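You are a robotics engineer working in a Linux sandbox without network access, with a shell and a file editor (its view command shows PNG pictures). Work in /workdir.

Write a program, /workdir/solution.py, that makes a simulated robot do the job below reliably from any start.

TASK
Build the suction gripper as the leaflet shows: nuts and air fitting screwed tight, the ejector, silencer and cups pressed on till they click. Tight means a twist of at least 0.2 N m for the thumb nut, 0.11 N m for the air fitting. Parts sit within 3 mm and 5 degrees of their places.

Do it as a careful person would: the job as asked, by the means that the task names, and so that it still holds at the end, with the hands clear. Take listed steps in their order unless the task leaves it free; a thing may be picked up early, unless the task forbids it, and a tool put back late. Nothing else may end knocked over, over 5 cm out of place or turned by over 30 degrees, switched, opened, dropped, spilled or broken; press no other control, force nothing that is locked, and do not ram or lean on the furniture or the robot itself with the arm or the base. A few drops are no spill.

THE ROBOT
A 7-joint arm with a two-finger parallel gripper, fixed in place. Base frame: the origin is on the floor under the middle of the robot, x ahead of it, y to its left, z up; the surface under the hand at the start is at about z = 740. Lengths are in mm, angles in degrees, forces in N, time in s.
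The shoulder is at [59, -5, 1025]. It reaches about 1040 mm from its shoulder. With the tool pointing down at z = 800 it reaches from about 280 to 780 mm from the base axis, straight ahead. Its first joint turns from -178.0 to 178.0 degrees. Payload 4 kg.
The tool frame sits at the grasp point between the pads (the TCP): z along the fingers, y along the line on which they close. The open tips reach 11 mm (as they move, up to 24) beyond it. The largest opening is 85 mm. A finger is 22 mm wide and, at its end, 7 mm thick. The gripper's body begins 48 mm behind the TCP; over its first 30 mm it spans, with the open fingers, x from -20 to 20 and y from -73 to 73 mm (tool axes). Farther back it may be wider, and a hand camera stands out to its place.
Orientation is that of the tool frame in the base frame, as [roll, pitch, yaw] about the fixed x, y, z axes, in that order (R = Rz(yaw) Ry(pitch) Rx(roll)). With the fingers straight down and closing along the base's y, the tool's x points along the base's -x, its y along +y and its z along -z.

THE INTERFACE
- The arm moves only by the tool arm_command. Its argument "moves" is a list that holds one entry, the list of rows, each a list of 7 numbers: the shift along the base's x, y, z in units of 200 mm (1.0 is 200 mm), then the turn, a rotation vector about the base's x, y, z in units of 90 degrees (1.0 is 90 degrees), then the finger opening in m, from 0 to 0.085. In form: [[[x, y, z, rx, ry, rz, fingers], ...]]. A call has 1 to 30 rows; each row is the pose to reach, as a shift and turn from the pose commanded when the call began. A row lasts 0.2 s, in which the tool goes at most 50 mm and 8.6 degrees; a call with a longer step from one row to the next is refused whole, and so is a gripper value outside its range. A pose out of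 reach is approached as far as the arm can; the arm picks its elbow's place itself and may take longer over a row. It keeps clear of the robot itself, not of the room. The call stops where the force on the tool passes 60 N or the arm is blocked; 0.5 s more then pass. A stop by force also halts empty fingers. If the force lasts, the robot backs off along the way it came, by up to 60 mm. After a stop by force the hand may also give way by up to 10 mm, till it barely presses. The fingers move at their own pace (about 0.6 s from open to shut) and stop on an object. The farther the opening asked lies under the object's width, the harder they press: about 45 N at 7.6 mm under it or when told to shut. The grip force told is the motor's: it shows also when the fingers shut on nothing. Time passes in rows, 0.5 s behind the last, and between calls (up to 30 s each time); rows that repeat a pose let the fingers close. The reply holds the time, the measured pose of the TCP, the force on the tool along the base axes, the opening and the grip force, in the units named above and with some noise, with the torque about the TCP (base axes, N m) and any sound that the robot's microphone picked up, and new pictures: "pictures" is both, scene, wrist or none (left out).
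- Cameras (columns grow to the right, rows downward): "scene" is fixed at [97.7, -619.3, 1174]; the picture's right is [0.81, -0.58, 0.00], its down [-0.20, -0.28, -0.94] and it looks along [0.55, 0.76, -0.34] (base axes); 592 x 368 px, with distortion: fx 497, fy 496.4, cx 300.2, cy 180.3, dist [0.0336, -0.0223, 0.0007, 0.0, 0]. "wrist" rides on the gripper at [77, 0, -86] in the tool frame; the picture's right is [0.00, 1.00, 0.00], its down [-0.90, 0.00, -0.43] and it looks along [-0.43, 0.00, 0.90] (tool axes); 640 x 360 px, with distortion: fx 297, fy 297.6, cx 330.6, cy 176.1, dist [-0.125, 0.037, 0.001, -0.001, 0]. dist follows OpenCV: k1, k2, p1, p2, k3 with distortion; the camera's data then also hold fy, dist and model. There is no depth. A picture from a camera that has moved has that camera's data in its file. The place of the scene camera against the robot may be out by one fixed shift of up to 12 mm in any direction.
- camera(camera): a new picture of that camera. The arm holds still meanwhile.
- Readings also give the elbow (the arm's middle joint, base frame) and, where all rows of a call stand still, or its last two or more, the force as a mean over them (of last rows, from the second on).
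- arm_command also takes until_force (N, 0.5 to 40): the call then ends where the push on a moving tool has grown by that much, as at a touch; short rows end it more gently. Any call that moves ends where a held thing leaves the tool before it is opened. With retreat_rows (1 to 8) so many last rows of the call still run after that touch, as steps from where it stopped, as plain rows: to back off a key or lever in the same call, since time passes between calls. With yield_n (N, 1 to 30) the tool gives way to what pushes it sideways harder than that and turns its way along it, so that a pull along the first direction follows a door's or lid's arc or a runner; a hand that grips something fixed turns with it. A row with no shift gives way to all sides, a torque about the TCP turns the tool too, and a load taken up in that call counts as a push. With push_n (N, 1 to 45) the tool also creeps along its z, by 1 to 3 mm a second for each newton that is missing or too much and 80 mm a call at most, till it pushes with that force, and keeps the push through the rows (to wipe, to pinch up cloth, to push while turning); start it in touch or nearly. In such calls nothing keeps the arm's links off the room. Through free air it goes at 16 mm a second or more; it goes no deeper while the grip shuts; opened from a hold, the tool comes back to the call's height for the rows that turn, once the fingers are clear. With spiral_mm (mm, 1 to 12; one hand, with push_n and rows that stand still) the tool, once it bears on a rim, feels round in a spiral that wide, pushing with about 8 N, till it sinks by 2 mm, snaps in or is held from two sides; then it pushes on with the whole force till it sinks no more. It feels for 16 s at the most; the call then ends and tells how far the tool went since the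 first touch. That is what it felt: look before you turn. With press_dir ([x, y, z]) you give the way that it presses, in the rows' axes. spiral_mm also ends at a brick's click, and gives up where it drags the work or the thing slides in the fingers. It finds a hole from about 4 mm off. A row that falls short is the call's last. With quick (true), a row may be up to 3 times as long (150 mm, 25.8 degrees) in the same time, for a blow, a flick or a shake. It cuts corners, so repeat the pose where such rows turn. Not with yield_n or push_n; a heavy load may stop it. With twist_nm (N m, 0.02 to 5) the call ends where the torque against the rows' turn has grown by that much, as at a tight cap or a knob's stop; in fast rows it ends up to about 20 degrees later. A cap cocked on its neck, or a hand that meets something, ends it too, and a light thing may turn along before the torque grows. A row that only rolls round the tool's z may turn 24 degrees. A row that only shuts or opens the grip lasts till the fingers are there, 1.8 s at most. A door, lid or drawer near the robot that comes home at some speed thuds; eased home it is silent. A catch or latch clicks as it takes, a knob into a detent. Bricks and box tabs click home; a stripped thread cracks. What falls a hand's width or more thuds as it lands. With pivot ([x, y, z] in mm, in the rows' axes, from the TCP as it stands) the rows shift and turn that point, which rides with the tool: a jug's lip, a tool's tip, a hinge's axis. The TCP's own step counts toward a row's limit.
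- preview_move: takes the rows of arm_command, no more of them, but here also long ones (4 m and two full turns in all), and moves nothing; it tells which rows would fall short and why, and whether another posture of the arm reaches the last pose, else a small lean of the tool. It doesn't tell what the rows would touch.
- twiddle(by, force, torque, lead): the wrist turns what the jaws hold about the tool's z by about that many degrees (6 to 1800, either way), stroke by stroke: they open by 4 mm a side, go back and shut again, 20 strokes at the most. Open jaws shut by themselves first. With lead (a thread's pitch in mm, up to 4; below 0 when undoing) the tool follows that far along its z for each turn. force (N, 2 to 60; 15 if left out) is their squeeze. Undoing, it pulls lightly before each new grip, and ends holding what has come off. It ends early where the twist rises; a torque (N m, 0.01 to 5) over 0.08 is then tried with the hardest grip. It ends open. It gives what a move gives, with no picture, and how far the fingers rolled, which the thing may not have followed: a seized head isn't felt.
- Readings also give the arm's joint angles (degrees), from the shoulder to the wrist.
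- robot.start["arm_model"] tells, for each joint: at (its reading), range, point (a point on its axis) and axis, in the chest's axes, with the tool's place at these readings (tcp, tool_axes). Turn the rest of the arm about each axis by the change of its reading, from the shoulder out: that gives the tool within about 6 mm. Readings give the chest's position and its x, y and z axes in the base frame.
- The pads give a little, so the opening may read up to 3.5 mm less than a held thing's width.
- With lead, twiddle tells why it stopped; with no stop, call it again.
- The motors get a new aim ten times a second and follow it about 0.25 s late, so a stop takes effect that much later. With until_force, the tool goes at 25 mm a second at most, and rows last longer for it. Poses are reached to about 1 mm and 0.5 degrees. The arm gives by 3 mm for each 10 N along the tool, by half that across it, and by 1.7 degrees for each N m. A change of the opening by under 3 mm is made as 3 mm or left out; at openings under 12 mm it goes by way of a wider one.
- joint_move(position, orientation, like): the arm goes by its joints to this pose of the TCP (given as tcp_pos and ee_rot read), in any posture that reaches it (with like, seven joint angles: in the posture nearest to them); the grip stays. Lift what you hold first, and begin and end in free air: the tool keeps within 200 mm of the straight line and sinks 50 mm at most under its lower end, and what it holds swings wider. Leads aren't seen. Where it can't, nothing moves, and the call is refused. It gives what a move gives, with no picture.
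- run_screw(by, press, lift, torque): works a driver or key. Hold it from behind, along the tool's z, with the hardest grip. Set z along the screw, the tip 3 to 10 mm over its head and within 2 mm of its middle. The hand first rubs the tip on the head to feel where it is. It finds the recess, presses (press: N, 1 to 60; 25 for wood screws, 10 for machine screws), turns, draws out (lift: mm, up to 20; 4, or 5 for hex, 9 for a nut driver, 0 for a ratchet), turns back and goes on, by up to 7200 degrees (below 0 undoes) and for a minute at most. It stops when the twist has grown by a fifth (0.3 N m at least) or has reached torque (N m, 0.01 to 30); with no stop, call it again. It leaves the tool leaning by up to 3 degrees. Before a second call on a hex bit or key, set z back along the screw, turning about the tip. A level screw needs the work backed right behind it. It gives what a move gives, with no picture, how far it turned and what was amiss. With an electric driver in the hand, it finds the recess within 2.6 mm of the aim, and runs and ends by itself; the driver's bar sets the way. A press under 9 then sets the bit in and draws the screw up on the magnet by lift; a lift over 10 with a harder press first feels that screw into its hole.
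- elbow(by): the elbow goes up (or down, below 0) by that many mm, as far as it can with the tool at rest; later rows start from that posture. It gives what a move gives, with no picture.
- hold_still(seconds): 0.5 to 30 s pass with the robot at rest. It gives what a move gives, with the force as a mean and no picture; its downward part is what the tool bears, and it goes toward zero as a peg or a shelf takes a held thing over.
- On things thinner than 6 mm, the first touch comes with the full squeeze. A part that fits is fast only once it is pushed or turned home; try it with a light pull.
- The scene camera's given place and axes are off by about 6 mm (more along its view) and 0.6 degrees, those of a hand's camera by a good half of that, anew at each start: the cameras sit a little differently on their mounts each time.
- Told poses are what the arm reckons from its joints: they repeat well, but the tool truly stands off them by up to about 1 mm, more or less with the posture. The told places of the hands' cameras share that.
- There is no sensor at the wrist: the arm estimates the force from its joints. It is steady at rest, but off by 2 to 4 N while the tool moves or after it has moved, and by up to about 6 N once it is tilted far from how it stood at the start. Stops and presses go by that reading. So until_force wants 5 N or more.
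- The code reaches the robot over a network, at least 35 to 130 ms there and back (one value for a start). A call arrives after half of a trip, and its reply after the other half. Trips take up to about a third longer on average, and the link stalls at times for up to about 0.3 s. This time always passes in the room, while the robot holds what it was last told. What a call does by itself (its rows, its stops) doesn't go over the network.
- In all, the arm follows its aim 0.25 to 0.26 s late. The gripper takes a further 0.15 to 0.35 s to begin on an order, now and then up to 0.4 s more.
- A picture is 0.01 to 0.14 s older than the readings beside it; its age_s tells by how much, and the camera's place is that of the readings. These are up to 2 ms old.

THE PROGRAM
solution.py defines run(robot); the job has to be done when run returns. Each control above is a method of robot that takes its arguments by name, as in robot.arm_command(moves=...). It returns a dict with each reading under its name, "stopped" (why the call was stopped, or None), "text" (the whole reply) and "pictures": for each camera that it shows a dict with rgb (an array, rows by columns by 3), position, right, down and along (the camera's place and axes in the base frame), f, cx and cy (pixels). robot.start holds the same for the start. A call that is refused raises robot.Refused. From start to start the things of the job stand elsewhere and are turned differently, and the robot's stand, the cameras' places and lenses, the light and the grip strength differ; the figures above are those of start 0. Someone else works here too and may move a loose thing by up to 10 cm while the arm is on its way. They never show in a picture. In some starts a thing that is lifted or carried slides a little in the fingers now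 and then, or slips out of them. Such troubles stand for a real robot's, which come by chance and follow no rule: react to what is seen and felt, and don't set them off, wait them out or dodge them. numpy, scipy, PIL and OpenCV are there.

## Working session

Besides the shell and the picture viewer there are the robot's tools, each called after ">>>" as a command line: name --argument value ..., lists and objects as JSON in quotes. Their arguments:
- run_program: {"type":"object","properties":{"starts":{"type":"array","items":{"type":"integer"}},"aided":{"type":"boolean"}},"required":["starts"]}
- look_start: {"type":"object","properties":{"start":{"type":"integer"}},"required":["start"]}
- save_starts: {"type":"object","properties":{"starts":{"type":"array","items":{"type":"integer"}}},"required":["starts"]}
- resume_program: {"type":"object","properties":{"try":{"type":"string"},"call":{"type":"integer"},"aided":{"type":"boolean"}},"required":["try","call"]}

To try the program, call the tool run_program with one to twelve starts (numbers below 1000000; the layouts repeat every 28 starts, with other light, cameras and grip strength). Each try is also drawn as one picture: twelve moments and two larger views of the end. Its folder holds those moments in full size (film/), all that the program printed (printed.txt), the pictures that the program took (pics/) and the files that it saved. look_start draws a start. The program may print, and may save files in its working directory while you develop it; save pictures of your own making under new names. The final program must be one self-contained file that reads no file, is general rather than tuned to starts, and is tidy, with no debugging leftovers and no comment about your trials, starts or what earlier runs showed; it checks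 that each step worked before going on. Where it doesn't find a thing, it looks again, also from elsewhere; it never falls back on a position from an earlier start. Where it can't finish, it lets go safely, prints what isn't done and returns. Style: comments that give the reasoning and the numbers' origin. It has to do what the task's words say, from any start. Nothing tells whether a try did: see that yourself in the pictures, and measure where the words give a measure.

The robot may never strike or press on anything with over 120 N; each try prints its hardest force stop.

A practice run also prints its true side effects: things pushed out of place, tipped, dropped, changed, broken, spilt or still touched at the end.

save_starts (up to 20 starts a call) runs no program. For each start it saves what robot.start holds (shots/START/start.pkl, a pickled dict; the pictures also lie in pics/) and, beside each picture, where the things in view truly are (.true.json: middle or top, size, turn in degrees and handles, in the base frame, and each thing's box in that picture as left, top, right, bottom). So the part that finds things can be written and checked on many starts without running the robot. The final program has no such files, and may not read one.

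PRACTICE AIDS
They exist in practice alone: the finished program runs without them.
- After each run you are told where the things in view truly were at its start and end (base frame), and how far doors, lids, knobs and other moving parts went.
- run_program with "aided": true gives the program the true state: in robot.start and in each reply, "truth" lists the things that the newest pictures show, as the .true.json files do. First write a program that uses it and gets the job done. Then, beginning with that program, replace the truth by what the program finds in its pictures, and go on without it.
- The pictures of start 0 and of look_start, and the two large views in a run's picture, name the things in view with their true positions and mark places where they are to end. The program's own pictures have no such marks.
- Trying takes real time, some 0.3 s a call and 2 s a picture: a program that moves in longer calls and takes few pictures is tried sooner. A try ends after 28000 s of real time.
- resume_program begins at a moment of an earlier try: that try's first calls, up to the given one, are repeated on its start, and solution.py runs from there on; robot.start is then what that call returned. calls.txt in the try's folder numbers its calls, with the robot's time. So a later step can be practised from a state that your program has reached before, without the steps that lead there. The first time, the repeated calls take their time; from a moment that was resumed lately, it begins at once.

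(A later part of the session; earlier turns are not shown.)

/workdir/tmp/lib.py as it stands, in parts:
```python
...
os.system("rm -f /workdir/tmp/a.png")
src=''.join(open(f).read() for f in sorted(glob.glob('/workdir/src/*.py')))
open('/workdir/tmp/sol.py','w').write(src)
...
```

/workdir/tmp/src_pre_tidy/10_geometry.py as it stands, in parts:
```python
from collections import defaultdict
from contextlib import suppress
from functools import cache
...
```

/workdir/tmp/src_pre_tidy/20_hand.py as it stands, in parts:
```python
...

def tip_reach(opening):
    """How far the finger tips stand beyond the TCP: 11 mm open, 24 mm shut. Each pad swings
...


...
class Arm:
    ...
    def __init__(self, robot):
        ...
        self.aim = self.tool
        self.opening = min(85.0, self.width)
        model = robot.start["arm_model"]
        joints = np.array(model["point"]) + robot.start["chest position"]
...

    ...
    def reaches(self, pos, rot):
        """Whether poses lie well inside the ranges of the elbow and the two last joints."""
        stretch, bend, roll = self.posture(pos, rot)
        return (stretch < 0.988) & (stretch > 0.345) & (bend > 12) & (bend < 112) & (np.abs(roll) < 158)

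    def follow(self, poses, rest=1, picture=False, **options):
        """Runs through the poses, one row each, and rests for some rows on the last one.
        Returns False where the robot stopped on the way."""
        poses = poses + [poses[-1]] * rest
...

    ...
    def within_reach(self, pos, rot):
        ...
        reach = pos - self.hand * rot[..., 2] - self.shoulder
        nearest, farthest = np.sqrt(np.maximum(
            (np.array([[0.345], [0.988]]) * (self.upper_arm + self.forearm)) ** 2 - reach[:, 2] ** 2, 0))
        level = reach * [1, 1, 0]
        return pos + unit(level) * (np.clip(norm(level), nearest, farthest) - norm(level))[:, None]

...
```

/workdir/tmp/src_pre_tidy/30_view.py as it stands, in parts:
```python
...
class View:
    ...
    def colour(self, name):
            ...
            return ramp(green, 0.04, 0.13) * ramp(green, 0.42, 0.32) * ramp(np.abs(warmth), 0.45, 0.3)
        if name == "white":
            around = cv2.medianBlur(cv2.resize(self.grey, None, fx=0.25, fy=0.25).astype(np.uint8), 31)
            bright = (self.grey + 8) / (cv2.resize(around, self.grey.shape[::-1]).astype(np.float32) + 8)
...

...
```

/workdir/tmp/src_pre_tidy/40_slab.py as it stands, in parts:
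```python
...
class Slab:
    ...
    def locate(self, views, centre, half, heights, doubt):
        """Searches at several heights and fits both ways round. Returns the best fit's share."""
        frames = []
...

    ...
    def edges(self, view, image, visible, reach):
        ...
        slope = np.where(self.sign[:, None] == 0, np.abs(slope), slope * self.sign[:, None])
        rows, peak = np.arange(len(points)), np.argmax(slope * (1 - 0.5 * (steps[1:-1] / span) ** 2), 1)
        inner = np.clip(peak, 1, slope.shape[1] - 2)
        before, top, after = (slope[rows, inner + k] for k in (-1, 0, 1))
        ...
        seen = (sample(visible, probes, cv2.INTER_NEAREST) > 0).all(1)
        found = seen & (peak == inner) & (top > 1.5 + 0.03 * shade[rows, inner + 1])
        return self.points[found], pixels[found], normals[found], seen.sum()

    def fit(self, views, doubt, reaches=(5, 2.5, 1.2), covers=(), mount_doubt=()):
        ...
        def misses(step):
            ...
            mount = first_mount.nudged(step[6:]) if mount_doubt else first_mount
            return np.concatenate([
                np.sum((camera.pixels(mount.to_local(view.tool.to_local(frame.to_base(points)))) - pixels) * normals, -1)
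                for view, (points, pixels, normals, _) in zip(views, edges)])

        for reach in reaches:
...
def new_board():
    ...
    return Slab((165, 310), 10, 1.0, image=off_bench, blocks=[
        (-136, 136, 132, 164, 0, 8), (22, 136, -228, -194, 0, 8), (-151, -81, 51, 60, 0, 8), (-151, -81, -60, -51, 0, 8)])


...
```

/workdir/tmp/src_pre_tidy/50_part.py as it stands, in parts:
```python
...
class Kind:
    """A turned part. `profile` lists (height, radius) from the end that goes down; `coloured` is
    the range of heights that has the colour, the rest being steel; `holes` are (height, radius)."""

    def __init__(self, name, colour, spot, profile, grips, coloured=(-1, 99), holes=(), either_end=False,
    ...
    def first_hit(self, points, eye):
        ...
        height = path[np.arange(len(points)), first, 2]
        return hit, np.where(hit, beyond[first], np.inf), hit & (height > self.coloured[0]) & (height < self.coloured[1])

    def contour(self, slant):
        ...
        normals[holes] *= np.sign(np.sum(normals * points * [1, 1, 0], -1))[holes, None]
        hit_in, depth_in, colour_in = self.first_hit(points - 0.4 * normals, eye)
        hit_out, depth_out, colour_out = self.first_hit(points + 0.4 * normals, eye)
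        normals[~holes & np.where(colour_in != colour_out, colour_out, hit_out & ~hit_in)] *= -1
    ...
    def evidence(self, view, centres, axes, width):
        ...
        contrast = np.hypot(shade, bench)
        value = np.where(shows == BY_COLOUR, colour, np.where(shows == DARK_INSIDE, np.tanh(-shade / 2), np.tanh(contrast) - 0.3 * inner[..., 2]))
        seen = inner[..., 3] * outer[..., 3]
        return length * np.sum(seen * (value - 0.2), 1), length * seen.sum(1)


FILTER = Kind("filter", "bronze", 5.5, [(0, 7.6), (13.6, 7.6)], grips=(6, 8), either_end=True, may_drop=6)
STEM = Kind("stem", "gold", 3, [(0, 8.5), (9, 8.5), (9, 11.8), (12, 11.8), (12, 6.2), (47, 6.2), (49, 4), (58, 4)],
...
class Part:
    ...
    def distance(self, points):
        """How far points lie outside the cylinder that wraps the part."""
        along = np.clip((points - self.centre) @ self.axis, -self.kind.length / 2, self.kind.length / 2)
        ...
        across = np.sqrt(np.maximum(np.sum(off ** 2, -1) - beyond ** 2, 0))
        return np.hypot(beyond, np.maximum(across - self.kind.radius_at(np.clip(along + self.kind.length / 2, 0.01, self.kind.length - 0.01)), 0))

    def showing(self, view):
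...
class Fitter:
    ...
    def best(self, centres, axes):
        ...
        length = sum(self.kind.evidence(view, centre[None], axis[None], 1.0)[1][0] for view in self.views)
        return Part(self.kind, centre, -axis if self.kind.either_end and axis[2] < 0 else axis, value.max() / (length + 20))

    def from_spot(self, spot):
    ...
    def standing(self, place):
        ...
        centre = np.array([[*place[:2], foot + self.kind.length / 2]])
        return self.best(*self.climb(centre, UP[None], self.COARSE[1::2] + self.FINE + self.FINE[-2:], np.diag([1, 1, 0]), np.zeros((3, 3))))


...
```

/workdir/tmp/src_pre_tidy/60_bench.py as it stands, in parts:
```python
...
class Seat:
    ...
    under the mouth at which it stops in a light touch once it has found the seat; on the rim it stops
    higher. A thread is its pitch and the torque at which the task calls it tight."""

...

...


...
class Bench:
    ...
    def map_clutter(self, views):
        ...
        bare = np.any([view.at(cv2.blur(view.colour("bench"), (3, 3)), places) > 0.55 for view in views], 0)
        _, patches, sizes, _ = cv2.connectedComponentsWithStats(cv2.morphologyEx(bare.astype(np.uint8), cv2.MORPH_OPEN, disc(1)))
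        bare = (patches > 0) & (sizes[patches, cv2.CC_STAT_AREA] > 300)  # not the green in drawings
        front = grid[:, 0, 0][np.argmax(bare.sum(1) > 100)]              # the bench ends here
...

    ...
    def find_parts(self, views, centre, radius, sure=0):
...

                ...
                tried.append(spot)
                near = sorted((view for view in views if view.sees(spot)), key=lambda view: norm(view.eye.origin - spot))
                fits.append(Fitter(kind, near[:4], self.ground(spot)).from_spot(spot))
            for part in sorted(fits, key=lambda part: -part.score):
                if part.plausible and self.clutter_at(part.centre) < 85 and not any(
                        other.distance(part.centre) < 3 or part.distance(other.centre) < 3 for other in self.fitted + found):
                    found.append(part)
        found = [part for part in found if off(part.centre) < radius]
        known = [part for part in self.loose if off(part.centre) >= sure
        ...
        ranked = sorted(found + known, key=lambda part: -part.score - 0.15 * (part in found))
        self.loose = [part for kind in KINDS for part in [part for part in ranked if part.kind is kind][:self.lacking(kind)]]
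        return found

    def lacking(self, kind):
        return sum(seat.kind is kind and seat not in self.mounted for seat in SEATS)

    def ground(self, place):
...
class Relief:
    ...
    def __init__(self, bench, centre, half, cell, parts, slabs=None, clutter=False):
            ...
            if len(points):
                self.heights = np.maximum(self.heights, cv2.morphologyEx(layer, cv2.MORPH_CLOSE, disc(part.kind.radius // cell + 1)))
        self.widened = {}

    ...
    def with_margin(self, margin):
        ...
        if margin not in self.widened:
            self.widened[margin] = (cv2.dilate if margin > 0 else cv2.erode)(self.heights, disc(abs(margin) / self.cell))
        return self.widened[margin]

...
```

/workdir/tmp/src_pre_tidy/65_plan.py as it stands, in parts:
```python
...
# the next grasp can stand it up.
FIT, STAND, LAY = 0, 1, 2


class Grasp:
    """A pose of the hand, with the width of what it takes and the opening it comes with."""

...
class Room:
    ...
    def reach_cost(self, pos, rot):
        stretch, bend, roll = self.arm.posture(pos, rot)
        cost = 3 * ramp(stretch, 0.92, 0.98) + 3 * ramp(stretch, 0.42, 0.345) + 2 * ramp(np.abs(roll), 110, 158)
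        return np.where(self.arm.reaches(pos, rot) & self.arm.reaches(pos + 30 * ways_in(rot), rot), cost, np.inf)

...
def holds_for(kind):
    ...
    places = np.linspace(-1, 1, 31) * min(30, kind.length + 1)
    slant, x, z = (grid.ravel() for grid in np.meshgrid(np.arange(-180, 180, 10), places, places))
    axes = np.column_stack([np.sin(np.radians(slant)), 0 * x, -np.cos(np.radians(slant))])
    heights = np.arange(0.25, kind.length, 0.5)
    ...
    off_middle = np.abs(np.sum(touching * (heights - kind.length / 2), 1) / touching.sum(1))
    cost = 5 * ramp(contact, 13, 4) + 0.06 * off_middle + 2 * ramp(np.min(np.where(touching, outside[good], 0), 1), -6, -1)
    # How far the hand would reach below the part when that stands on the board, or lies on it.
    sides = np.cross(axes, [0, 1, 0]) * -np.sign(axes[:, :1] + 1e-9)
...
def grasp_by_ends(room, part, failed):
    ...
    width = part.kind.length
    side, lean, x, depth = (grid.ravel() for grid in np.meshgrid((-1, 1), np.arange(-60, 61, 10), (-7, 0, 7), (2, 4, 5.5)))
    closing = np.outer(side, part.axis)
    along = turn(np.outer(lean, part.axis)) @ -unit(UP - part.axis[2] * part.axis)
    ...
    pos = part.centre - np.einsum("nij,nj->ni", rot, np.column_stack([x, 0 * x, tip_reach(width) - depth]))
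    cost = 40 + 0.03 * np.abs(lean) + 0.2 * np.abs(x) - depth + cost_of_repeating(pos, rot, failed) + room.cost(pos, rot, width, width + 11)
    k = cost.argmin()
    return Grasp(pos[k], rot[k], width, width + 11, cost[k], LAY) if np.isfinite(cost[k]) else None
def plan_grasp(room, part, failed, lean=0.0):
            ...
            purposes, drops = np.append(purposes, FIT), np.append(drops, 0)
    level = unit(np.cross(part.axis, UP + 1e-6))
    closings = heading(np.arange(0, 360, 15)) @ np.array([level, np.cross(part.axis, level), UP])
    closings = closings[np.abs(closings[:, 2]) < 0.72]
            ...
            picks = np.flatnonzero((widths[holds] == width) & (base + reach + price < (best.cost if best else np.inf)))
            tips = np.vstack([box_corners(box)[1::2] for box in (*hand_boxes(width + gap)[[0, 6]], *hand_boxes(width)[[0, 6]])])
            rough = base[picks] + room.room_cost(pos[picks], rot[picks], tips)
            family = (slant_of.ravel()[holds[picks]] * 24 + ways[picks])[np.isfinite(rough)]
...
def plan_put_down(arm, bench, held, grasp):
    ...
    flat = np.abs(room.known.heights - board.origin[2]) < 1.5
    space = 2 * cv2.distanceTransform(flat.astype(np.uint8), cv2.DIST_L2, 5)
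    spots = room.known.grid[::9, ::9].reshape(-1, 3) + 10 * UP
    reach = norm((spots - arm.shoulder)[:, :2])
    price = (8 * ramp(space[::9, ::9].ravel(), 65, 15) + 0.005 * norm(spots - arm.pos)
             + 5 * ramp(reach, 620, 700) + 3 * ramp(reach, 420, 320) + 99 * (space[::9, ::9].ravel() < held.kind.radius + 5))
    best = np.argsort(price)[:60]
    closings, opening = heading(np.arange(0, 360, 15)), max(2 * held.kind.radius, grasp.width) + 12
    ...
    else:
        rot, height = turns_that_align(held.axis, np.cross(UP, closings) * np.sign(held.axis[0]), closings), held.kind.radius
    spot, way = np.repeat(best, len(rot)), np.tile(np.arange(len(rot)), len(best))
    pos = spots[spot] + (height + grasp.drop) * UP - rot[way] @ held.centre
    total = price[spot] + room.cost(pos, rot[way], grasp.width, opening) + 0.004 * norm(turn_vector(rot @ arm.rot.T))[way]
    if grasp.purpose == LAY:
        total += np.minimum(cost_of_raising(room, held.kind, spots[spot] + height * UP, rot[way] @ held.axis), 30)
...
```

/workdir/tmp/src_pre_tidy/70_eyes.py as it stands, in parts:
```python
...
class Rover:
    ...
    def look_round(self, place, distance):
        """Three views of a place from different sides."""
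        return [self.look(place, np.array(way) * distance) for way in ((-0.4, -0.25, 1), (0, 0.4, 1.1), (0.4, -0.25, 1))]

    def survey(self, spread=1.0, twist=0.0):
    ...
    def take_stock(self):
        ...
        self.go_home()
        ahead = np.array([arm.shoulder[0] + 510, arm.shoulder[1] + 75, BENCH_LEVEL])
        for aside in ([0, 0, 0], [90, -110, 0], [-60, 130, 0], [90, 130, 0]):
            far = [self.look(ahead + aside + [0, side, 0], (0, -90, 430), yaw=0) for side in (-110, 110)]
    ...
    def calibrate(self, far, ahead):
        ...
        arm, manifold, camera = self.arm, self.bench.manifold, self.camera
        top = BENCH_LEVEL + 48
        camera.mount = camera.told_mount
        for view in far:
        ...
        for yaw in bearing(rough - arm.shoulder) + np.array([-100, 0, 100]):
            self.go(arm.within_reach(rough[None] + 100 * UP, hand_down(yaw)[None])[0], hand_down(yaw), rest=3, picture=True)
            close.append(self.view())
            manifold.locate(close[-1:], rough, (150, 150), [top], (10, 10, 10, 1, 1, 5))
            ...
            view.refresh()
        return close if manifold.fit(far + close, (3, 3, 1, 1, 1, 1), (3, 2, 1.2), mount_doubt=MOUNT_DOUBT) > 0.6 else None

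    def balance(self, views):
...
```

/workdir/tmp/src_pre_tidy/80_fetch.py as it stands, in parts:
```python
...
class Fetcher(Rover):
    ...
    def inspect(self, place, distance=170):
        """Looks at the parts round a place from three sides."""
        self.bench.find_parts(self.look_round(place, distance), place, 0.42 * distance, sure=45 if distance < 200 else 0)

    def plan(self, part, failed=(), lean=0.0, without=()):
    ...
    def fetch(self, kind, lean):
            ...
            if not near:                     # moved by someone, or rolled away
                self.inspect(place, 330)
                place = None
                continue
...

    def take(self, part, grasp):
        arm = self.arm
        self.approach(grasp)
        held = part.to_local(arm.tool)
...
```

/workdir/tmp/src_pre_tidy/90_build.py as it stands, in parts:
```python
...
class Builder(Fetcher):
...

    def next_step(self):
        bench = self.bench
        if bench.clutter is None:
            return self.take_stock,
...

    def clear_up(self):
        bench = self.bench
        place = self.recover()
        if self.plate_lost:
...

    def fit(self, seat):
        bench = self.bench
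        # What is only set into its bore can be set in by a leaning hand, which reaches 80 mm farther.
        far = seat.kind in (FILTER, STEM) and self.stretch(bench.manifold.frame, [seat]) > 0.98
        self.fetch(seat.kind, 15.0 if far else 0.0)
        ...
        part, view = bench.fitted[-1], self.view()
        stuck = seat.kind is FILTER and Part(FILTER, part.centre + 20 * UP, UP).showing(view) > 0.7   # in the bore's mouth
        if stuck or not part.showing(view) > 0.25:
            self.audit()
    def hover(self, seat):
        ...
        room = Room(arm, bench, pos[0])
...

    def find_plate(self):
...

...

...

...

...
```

```bash
cd /workdir && cat > tmp/tidy1.py <<'EOF'
def sub(f,a,b):
    f='/workdir/src/'+f; s=open(f).read(); assert s.count(a)==1,(f,a,s.count(a)); open(f,'w').write(s.replace(a,b))

sub('10_geometry.py','from collections import defaultdict\n','''"""Builds the suction gripper in the leaflet's order: filters, stems, plate, thumb nuts, air fitting,
ejector, silencer, cups.

The hand camera is calibrated on the manifold, and a survey maps the board, the plate, the small parts
and the larger things round them. Each part is looked at again from close by, stood up on the board if
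it lies, taken from above and lowered into its seat with light touches. Threads are turned until the
twist rises, push fits are pressed until they click. A step that fails leads to a new look at the work
and another try.

Lengths are in mm, angles in degrees, forces in N and torques in N m.
"""
from collections import defaultdict
''')

f='20_hand.py'
sub(f,'''        self.opening = min(85.0, self.width)
''','''        self.opening = min(85.0, self.width)     # what the rows ask of the fingers; 0 is the full grip
''')
sub(f,'''        """Whether poses lie well inside the ranges of the elbow and the two last joints."""''',
'''        """Whether poses lie well inside the ranges of the elbow and the two last joints, which end
        at a stretch of about 0.3, at a bend of 120 degrees and at a roll of 175."""''')
sub(f,'''        return (stretch < 0.988) & (stretch > 0.345) & (bend > 12) & (bend < 112) & (np.abs(roll) < 158)''',
'''        return (stretch > STRETCH[0]) & (stretch < STRETCH[1]) & (bend > 12) & (bend < 112) & (np.abs(roll) < 158)''')
sub(f,'''        nearest, farthest = np.sqrt(np.maximum(
            (np.array([[0.345], [0.988]]) * (self.upper_arm + self.forearm)) ** 2 - reach[:, 2] ** 2, 0))
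''','''        spans = np.array(STRETCH)[:, None] * (self.upper_arm + self.forearm)
        nearest, farthest = np.sqrt(np.maximum(spans ** 2 - reach[:, 2] ** 2, 0))
''')
sub(f,'''def tip_reach(opening):''','''STRETCH = (0.345, 0.988)     # the usable distance from shoulder to wrist, as a share of the straight arm


def tip_reach(opening):''')
sub(f,'''        """Runs through the poses, one row each, and rests for some rows on the last one.
        Returns False where the robot stopped on the way."""''','''        """Runs through the poses, one row each, and rests for some rows on the last one. A call takes
        30 rows and under half a turn. Returns False where the robot stopped on the way."""''')

f='30_view.py'
sub(f,'''        if name == "white":
''','''        if name == "white":                  # told from the grey board only by being brighter than it
''')

f='40_slab.py'
sub(f,'''            return np.concatenate([
                np.sum((camera.pixels(mount.to_local(view.tool.to_local(frame.to_base(points)))) - pixels) * normals, -1)
                for view, (points, pixels, normals, _) in zip(views, edges)])
''','''            offsets = []
            for view, (points, pixels, normals, _) in zip(views, edges):
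                expected = camera.pixels(mount.to_local(view.tool.to_local(frame.to_base(points))))
                offsets.append(np.sum((expected - pixels) * normals, -1))
            return np.concatenate(offsets)
''')
sub(f,'''        (-136, 136, 132, 164, 0, 8), (22, 136, -228, -194, 0, 8), (-151, -81, 51, 60, 0, 8), (-151, -81, -60, -51, 0, 8)])''',
'''        (-136, 136, 132, 164, 0, 8), (22, 136, -228, -194, 0, 8),
        (-151, -81, 51, 60, 0, 8), (-151, -81, -60, -51, 0, 8)])''')
sub(f,'''        """Searches at several heights and fits both ways round. Returns the best fit's share."""''',
'''        """Searches at several heights and fits both ways round. Returns the best fit's share of edges."""''')
sub(f,'''        rows, peak = np.arange(len(points)), np.argmax(slope * (1 - 0.5 * (steps[1:-1] / span) ** 2), 1)
''','''        # The steepest slope wins, nearer ones by preference; a parabola places it between the probes.
        rows, peak = np.arange(len(points)), np.argmax(slope * (1 - 0.5 * (steps[1:-1] / span) ** 2), 1)
''')
sub(f,'''        found = seen & (peak == inner) & (top > 1.5 + 0.03 * shade[rows, inner + 1])
''','''        found = seen & (peak == inner) & (top > 1.5 + 0.03 * shade[rows, inner + 1])     # over the grain
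''')

f='50_part.py'
sub(f,'''    """A turned part. `profile` lists (height, radius) from the end that goes down; `coloured` is
    the range of heights that has the colour, the rest being steel; `holes` are (height, radius)."""
''','''    """A turned part. Heights count from the end that goes down.

    spot        radius of the patch of colour that gives it away
    profile     its outline as (height, radius)
    grips       heights of the finger tips when it is taken for fitting, best first
    coloured    the range of heights that has the colour, the rest being steel
    holes       (height, radius) of dark holes in its ends
    either_end  whether it may go in both ways round
    may_drop    how far it may fall upright without toppling
    give        how far under its widest radius a pad still bears on it
    squash      how much narrower it gets in the full grip
    """
''')
sub(f,'''        return hit, np.where(hit, beyond[first], np.inf), hit & (height > self.coloured[0]) & (height < self.coloured[1])
''','''        coloured = hit & (height > self.coloured[0]) & (height < self.coloured[1])
        return hit, np.where(hit, beyond[first], np.inf), coloured
''')
sub(f,'''        hit_in, depth_in, colour_in = self.first_hit(points - 0.4 * normals, eye)
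''','''        # Rays just inside and outside each point tell whether it shows, and how.
        hit_in, depth_in, colour_in = self.first_hit(points - 0.4 * normals, eye)
''')
sub(f,'''        value = np.where(shows == BY_COLOUR, colour, np.where(shows == DARK_INSIDE, np.tanh(-shade / 2), np.tanh(contrast) - 0.3 * inner[..., 2]))
        seen = inner[..., 3] * outer[..., 3]
''','''        value = np.select([shows == BY_COLOUR, shows == DARK_INSIDE], [colour, np.tanh(-shade / 2)],
                          np.tanh(contrast) - 0.3 * inner[..., 2])
        seen = inner[..., 3] * outer[..., 3]
        # A stretch without an edge counts against the pose, or the longest contour would always win.
''')
sub(f,'''FILTER = Kind("filter"''','''# The filter measures 16 by 14 mm, but its colour ends 0.4 mm inside that outline. As it is nearly as
# wide as long, that matters for telling whether it stands or lies.
FILTER = Kind("filter"''')
sub(f,'''        return np.hypot(beyond, np.maximum(across - self.kind.radius_at(np.clip(along + self.kind.length / 2, 0.01, self.kind.length - 0.01)), 0))
''','''        radius = self.kind.radius_at(np.clip(along + self.kind.length / 2, 0.01, self.kind.length - 0.01))
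        return np.hypot(beyond, np.maximum(across - radius, 0))
''')
sub(f,'''        """How far points lie outside the cylinder that wraps the part."""''','''        """How far points lie outside the part."""''')
sub(f,'''        return Part(self.kind, centre, -axis if self.kind.either_end and axis[2] < 0 else axis, value.max() / (length + 20))
''','''        if self.kind.either_end and axis[2] < 0:
            axis = -axis
        return Part(self.kind, centre, axis, value.max() / (length + 20))
''')
sub(f,'''        return self.best(*self.climb(centre, UP[None], self.COARSE[1::2] + self.FINE + self.FINE[-2:], np.diag([1, 1, 0]), np.zeros((3, 3))))
''','''        stages = self.COARSE[1::2] + self.FINE + self.FINE[-2:]
        return self.best(*self.climb(centre, UP[None], stages, shifts=np.diag([1, 1, 0]), swings=np.zeros((3, 3))))
''')

f='60_bench.py'
sub(f,'''    higher. A thread is its pitch and the torque at which the task calls it tight."""''',
'''    higher. A thread is its pitch and the torque at which the task calls it tight. A part that does not
    bottom in that range is let go there, and drops home."""''')
sub(f,'''        _, patches, sizes, _ = cv2.connectedComponentsWithStats(cv2.morphologyEx(bare.astype(np.uint8), cv2.MORPH_OPEN, disc(1)))
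''','''        bare = cv2.morphologyEx(bare.astype(np.uint8), cv2.MORPH_OPEN, disc(1))
        _, patches, sizes, _ = cv2.connectedComponentsWithStats(bare)
''')
sub(f,'''                near = sorted((view for view in views if view.sees(spot)), key=lambda view: norm(view.eye.origin - spot))
''','''                near = [view for view in views if view.sees(spot)]
                near.sort(key=lambda view: norm(view.eye.origin - spot))
''')
sub(f,'''                if part.plausible and self.clutter_at(part.centre) < 85 and not any(
                        other.distance(part.centre) < 3 or part.distance(other.centre) < 3 for other in self.fitted + found):
                    found.append(part)
''','''                overlaps = any(min(other.distance(part.centre), part.distance(other.centre)) < 3
                               for other in self.fitted + found)
                # What seems to lie well inside a larger thing is the cloth or a drawing on the leaflet.
                if part.plausible and not overlaps and self.clutter_at(part.centre) < 85:
                    found.append(part)
''')
sub(f,'''        self.loose = [part for kind in KINDS for part in [part for part in ranked if part.kind is kind][:self.lacking(kind)]]
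''','''        self.loose = []
        for kind in KINDS:
            self.loose += [part for part in ranked if part.kind is kind][:self.lacking(kind)]
''')
sub(f,'''    def lacking(self, kind):
''','''    def lacking(self, kind):
        """How many parts of a kind are still to be fitted."""
''')
sub(f,'''                self.heights = np.maximum(self.heights, cv2.morphologyEx(layer, cv2.MORPH_CLOSE, disc(part.kind.radius // cell + 1)))
''','''                layer = cv2.morphologyEx(layer, cv2.MORPH_CLOSE, disc(part.kind.radius // cell + 1))   # fills its top
                self.heights = np.maximum(self.heights, layer)
''')
sub(f,'''            self.widened[margin] = (cv2.dilate if margin > 0 else cv2.erode)(self.heights, disc(abs(margin) / self.cell))
''','''            change = cv2.dilate if margin > 0 else cv2.erode
            self.widened[margin] = change(self.heights, disc(abs(margin) / self.cell))
''')

f='65_plan.py'
sub(f,'''FIT, STAND, LAY = 0, 1, 2
''','''FIT, STAND, LAY = 0, 1, 2

# Grasps are ranked by a cost in which one more setting down and taking up counts 12. A tight spot,
# a poor hold or a joint near its end each add a share of that.
''')
sub(f,'''        stretch, bend, roll = self.arm.posture(pos, rot)
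        cost = 3 * ramp(stretch, 0.92, 0.98) + 3 * ramp(stretch, 0.42, 0.345) + 2 * ramp(np.abs(roll), 110, 158)
''','''        stretch, _, roll = self.arm.posture(pos, rot)
        cost = 3 * ramp(stretch, 0.92, 0.98) + 3 * ramp(stretch, 0.42, STRETCH[0]) + 2 * ramp(np.abs(roll), 110, 158)
''')
sub(f,'''    cost = 5 * ramp(contact, 13, 4) + 0.06 * off_middle + 2 * ramp(np.min(np.where(touching, outside[good], 0), 1), -6, -1)
''','''    deepest = -np.min(np.where(touching, outside[good], 0), 1)
    cost = 5 * ramp(contact, 13, 4) + 0.06 * off_middle + 2 * ramp(deepest, 6, 1)
''')
sub(f,'''    side, lean, x, depth = (grid.ravel() for grid in np.meshgrid((-1, 1), np.arange(-60, 61, 10), (-7, 0, 7), (2, 4, 5.5)))
''','''    side, lean, x, depth = map(np.ravel, np.meshgrid((-1, 1), np.arange(-60, 61, 10), (-7, 0, 7), (2, 4, 5.5)))
''')
sub(f,'''    slant, x, z = (grid.ravel() for grid in np.meshgrid(np.arange(-180, 180, 10), places, places))
''','''    slant, x, z = map(np.ravel, np.meshgrid(np.arange(-180, 180, 10), places, places))
''')
sub(f,'''    cost = 40 + 0.03 * np.abs(lean) + 0.2 * np.abs(x) - depth + cost_of_repeating(pos, rot, failed) + room.cost(pos, rot, width, width + 11)
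''','''    cost = (40 + 0.03 * np.abs(lean) + 0.2 * np.abs(x) - depth + cost_of_repeating(pos, rot, failed)
            + room.cost(pos, rot, width, width + 11))
''')
sub(f,'''    level = unit(np.cross(part.axis, UP + 1e-6))
    closings =''','''    # Each hold is tried all round the part's axis, where the fingers close within 46 degrees of level
    # and point at least 27 degrees down.
    level = unit(np.cross(part.axis, UP + 1e-6))
    closings =''')
sub(f,'''            tips = np.vstack([box_corners(box)[1::2] for box in (*hand_boxes(width + gap)[[0, 6]], *hand_boxes(width)[[0, 6]])])
''','''            pads = [*hand_boxes(width + gap)[[0, 6]], *hand_boxes(width)[[0, 6]]]
            tips = np.vstack([box_corners(pad)[1::2] for pad in pads])
''')
sub(f,'''    price = (8 * ramp(space[::9, ::9].ravel(), 65, 15) + 0.005 * norm(spots - arm.pos)
             + 5 * ramp(reach, 620, 700) + 3 * ramp(reach, 420, 320) + 99 * (space[::9, ::9].ravel() < held.kind.radius + 5))
''','''    # A good spot has room for the next grasp, is near, and lies where an upright hand reaches with ease.
    price = (8 * ramp(space, 65, 15) + 0.005 * norm(spots - arm.pos)
             + 5 * ramp(reach, 620, 700) + 3 * ramp(reach, 420, 320) + 99 * (space < held.kind.radius + 5))
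''')
sub(f,'''    space = 2 * cv2.distanceTransform(flat.astype(np.uint8), cv2.DIST_L2, 5)
''','''    space = 2 * cv2.distanceTransform(flat.astype(np.uint8), cv2.DIST_L2, 5)[::9, ::9].ravel()
''')
sub(f,'''        rot, height = turns_that_align(held.axis, np.cross(UP, closings) * np.sign(held.axis[0]), closings), held.kind.radius
''','''        axes = np.cross(UP, closings) * np.sign(held.axis[0])
        rot, height = turns_that_align(held.axis, axes, closings), held.kind.radius
''')
sub(f,'''    total = price[spot] + room.cost(pos, rot[way], grasp.width, opening) + 0.004 * norm(turn_vector(rot @ arm.rot.T))[way]
''','''    turning = 0.004 * norm(turn_vector(rot @ arm.rot.T))
    total = price[spot] + room.cost(pos, rot[way], grasp.width, opening) + turning[way]
''')

f='70_eyes.py'
sub(f,'''        return [self.look(place, np.array(way) * distance) for way in ((-0.4, -0.25, 1), (0, 0.4, 1.1), (0.4, -0.25, 1))]
''','''        ways = np.array([(-0.4, -0.25, 1), (0, 0.4, 1.1), (0.4, -0.25, 1)])
        return [self.look(place, way * distance) for way in ways]
''')
sub(f,'''            self.go(arm.within_reach(rough[None] + 100 * UP, hand_down(yaw)[None])[0], hand_down(yaw), rest=3, picture=True)
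''','''            rot = hand_down(yaw)
            self.go(arm.within_reach(rough[None] + 100 * UP, rot[None])[0], rot, rest=3, picture=True)
''')
sub(f,'''        return close if manifold.fit(far + close, (3, 3, 1, 1, 1, 1), (3, 2, 1.2), mount_doubt=MOUNT_DOUBT) > 0.6 else None
''','''        share = manifold.fit(far + close, (3, 3, 1, 1, 1, 1), (3, 2, 1.2), mount_doubt=MOUNT_DOUBT)
        return close if share > 0.6 else None
''')
sub(f,'''        ahead = np.array([arm.shoulder[0] + 510, arm.shoulder[1] + 75, BENCH_LEVEL])
''','''        # The search begins in the middle of the arm's reach; two far views span most of the bench.
        ahead = np.array([arm.shoulder[0] + 510, arm.shoulder[1] + 75, BENCH_LEVEL])
''')
sub(f,'''        top = BENCH_LEVEL + 48
''','''        top = BENCH_LEVEL + 48               # the board is 10 mm thick, the manifold 38
''')

f='80_fetch.py'
sub(f,'''        self.bench.find_parts(self.look_round(place, distance), place, 0.42 * distance, sure=45 if distance < 200 else 0)
''','''        views = self.look_round(place, distance)
        self.bench.find_parts(views, place, 0.42 * distance, sure=45 if distance < 200 else 0)
''')
sub(f,'''                self.inspect(place, 330)
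''','''                self.inspect(place, 330)     # takes in 14 cm round the place
''')
sub(f,'''    def take(self, part, grasp):
''','''    def take(self, part, grasp):
        """Grips a part, works out how it sits in the hand, and lifts it."""
''')

f='90_build.py'
sub(f,'''    def next_step(self):
''','''    def next_step(self):
        """The method to call next and its arguments, or None when the work is done and checked."""
''')
sub(f,'''    def clear_up(self):
''','''    def clear_up(self):
        """Empties the hand and finds out how things stand after a mishap."""
''')
sub(f,'''    def fit(self, seat):
        bench = self.bench
''','''    def fit(self, seat):
        """Fetches a part, fits it, and checks in a picture that it stayed in its seat."""
        bench = self.bench
''')
sub(f,'''        stuck = seat.kind is FILTER and Part(FILTER, part.centre + 20 * UP, UP).showing(view) > 0.7   # in the bore's mouth
''','''        # A filter that is stuck in the mouth of its bore shows 20 mm higher.
        stuck = seat.kind is FILTER and Part(FILTER, part.centre + 20 * UP, UP).showing(view) > 0.7
''')
sub(f,'''        cost = np.minimum(room.cost(pos, rot, self.grasp.width, self.grasp.opening), 99 + np.minimum(room.reach_cost(pos, rot), 99))
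''','''        cramped = 99 + np.minimum(room.reach_cost(pos, rot), 99)     # still better than out of reach
        cost = np.minimum(room.cost(pos, rot, self.grasp.width, self.grasp.opening), cramped)
''')
sub(f,'''    def find_plate(self):
''','''    def find_plate(self):
        """Looks at the plate from close by, and searches ever wider if it is not where it was."""
''')
sub(f,'''            views = [self.look(plate.frame.origin, np.array(way) * 200) for way in ((-0.38, -0.24, 1), (0.38, -0.24, 1))]
''','''            views = [self.look(plate.frame.origin, (side, -48, 200)) for side in (-76, 76)]
''')
sub(f,'''    def fit_plate(self):
''','''    def fit_plate(self):
        """Carries the plate by its handle onto the stems."""
''')
sub(f,'''        if in_hand.fit([view], (3, 3, 0.3, 1, 1, 2)) < 0.45 or not bench.find_manifold([view], in_hand.bodies(), least=0.4):
''','''        if (in_hand.fit([view], (3, 3, 0.3, 1, 1, 2)) < 0.45
                or not bench.find_manifold([view], in_hand.bodies(), least=0.4)):
''')
sub(f,'''        pos, rot = hand_poses(10)
        self.enter(pos[way] + 47 * UP, rot[way], (45, 50))
''','''        pos, rot = hand_poses(PLATE_HOME[2])
        self.enter(pos[way] + 47 * UP, rot[way], (45, 50))     # the stems' tips are 47 mm above its place
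''')
sub(f,'''        pos, rot = hand_poses(64)
''','''        pos, rot = hand_poses(64)            # its underside is then 10 mm over the tips
''')
sub(f,'''        space = 2 * cv2.distanceTransform((np.abs(relief.heights - bench.level - 10) < 1.5).astype(np.uint8), cv2.DIST_L2, 5)
''','''        flat = np.abs(relief.heights - bench.board.frame.origin[2]) < 1.5
        space = 2 * cv2.distanceTransform(flat.astype(np.uint8), cv2.DIST_L2, 5)
''')
EOF
python3 tmp/tidy1.py && ./build.sh && awk 'length>120{print FILENAME":"FNR": "length}' src/*.py; cd tmp && python3 reg.py reg_b.txt; python3 - <<'E'
import pickle,glob
s=pickle.load(open(glob.glob('/workdir/shots/0/start.pkl')[0],'rb')); print(s['arm_model']['range'])
E
```

```text
1980 solution.py
43 a90328f014875c921073abbf124483c1
[[-175.0, 175.0], [-126.0, 126.0], [-175.0, 175.0], [2.0, 145.0], [-175.0, 175.0], [-117.0, 117.0], [-175.0, 175.0]]
```

```bash
cd /workdir && cat > tmp/tidy2.py <<'EOF'
def sub(f,a,b):
    f='/workdir/src/'+f; s=open(f).read(); assert s.count(a)==1,(f,a,s.count(a)); open(f,'w').write(s.replace(a,b))
sub('20_hand.py','at a stretch of about 0.3, at a bend of 120 degrees and at a roll of 175.','at a stretch of 0.33, at a bend of 117 degrees and at a roll of 175.')
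sub('90_build.py',"# the stems' tips are 47 mm above its place","# 47 mm up, it is just over the tips")
sub('90_build.py','''    except Unfinished as trouble:
''','''    except Exception as trouble:             # whatever the cause, it reports, lets go and returns
''')
sub('90_build.py','''        print(f"Not finished, as {trouble}. Not fitted: {', '.join(left)}.")''','''        print(f"Not finished: {trouble}. Not fitted: {', '.join(left) or 'nothing'}.")''')
EOF
python3 tmp/tidy2.py && ./dev.sh
```

```text
(no output)
```

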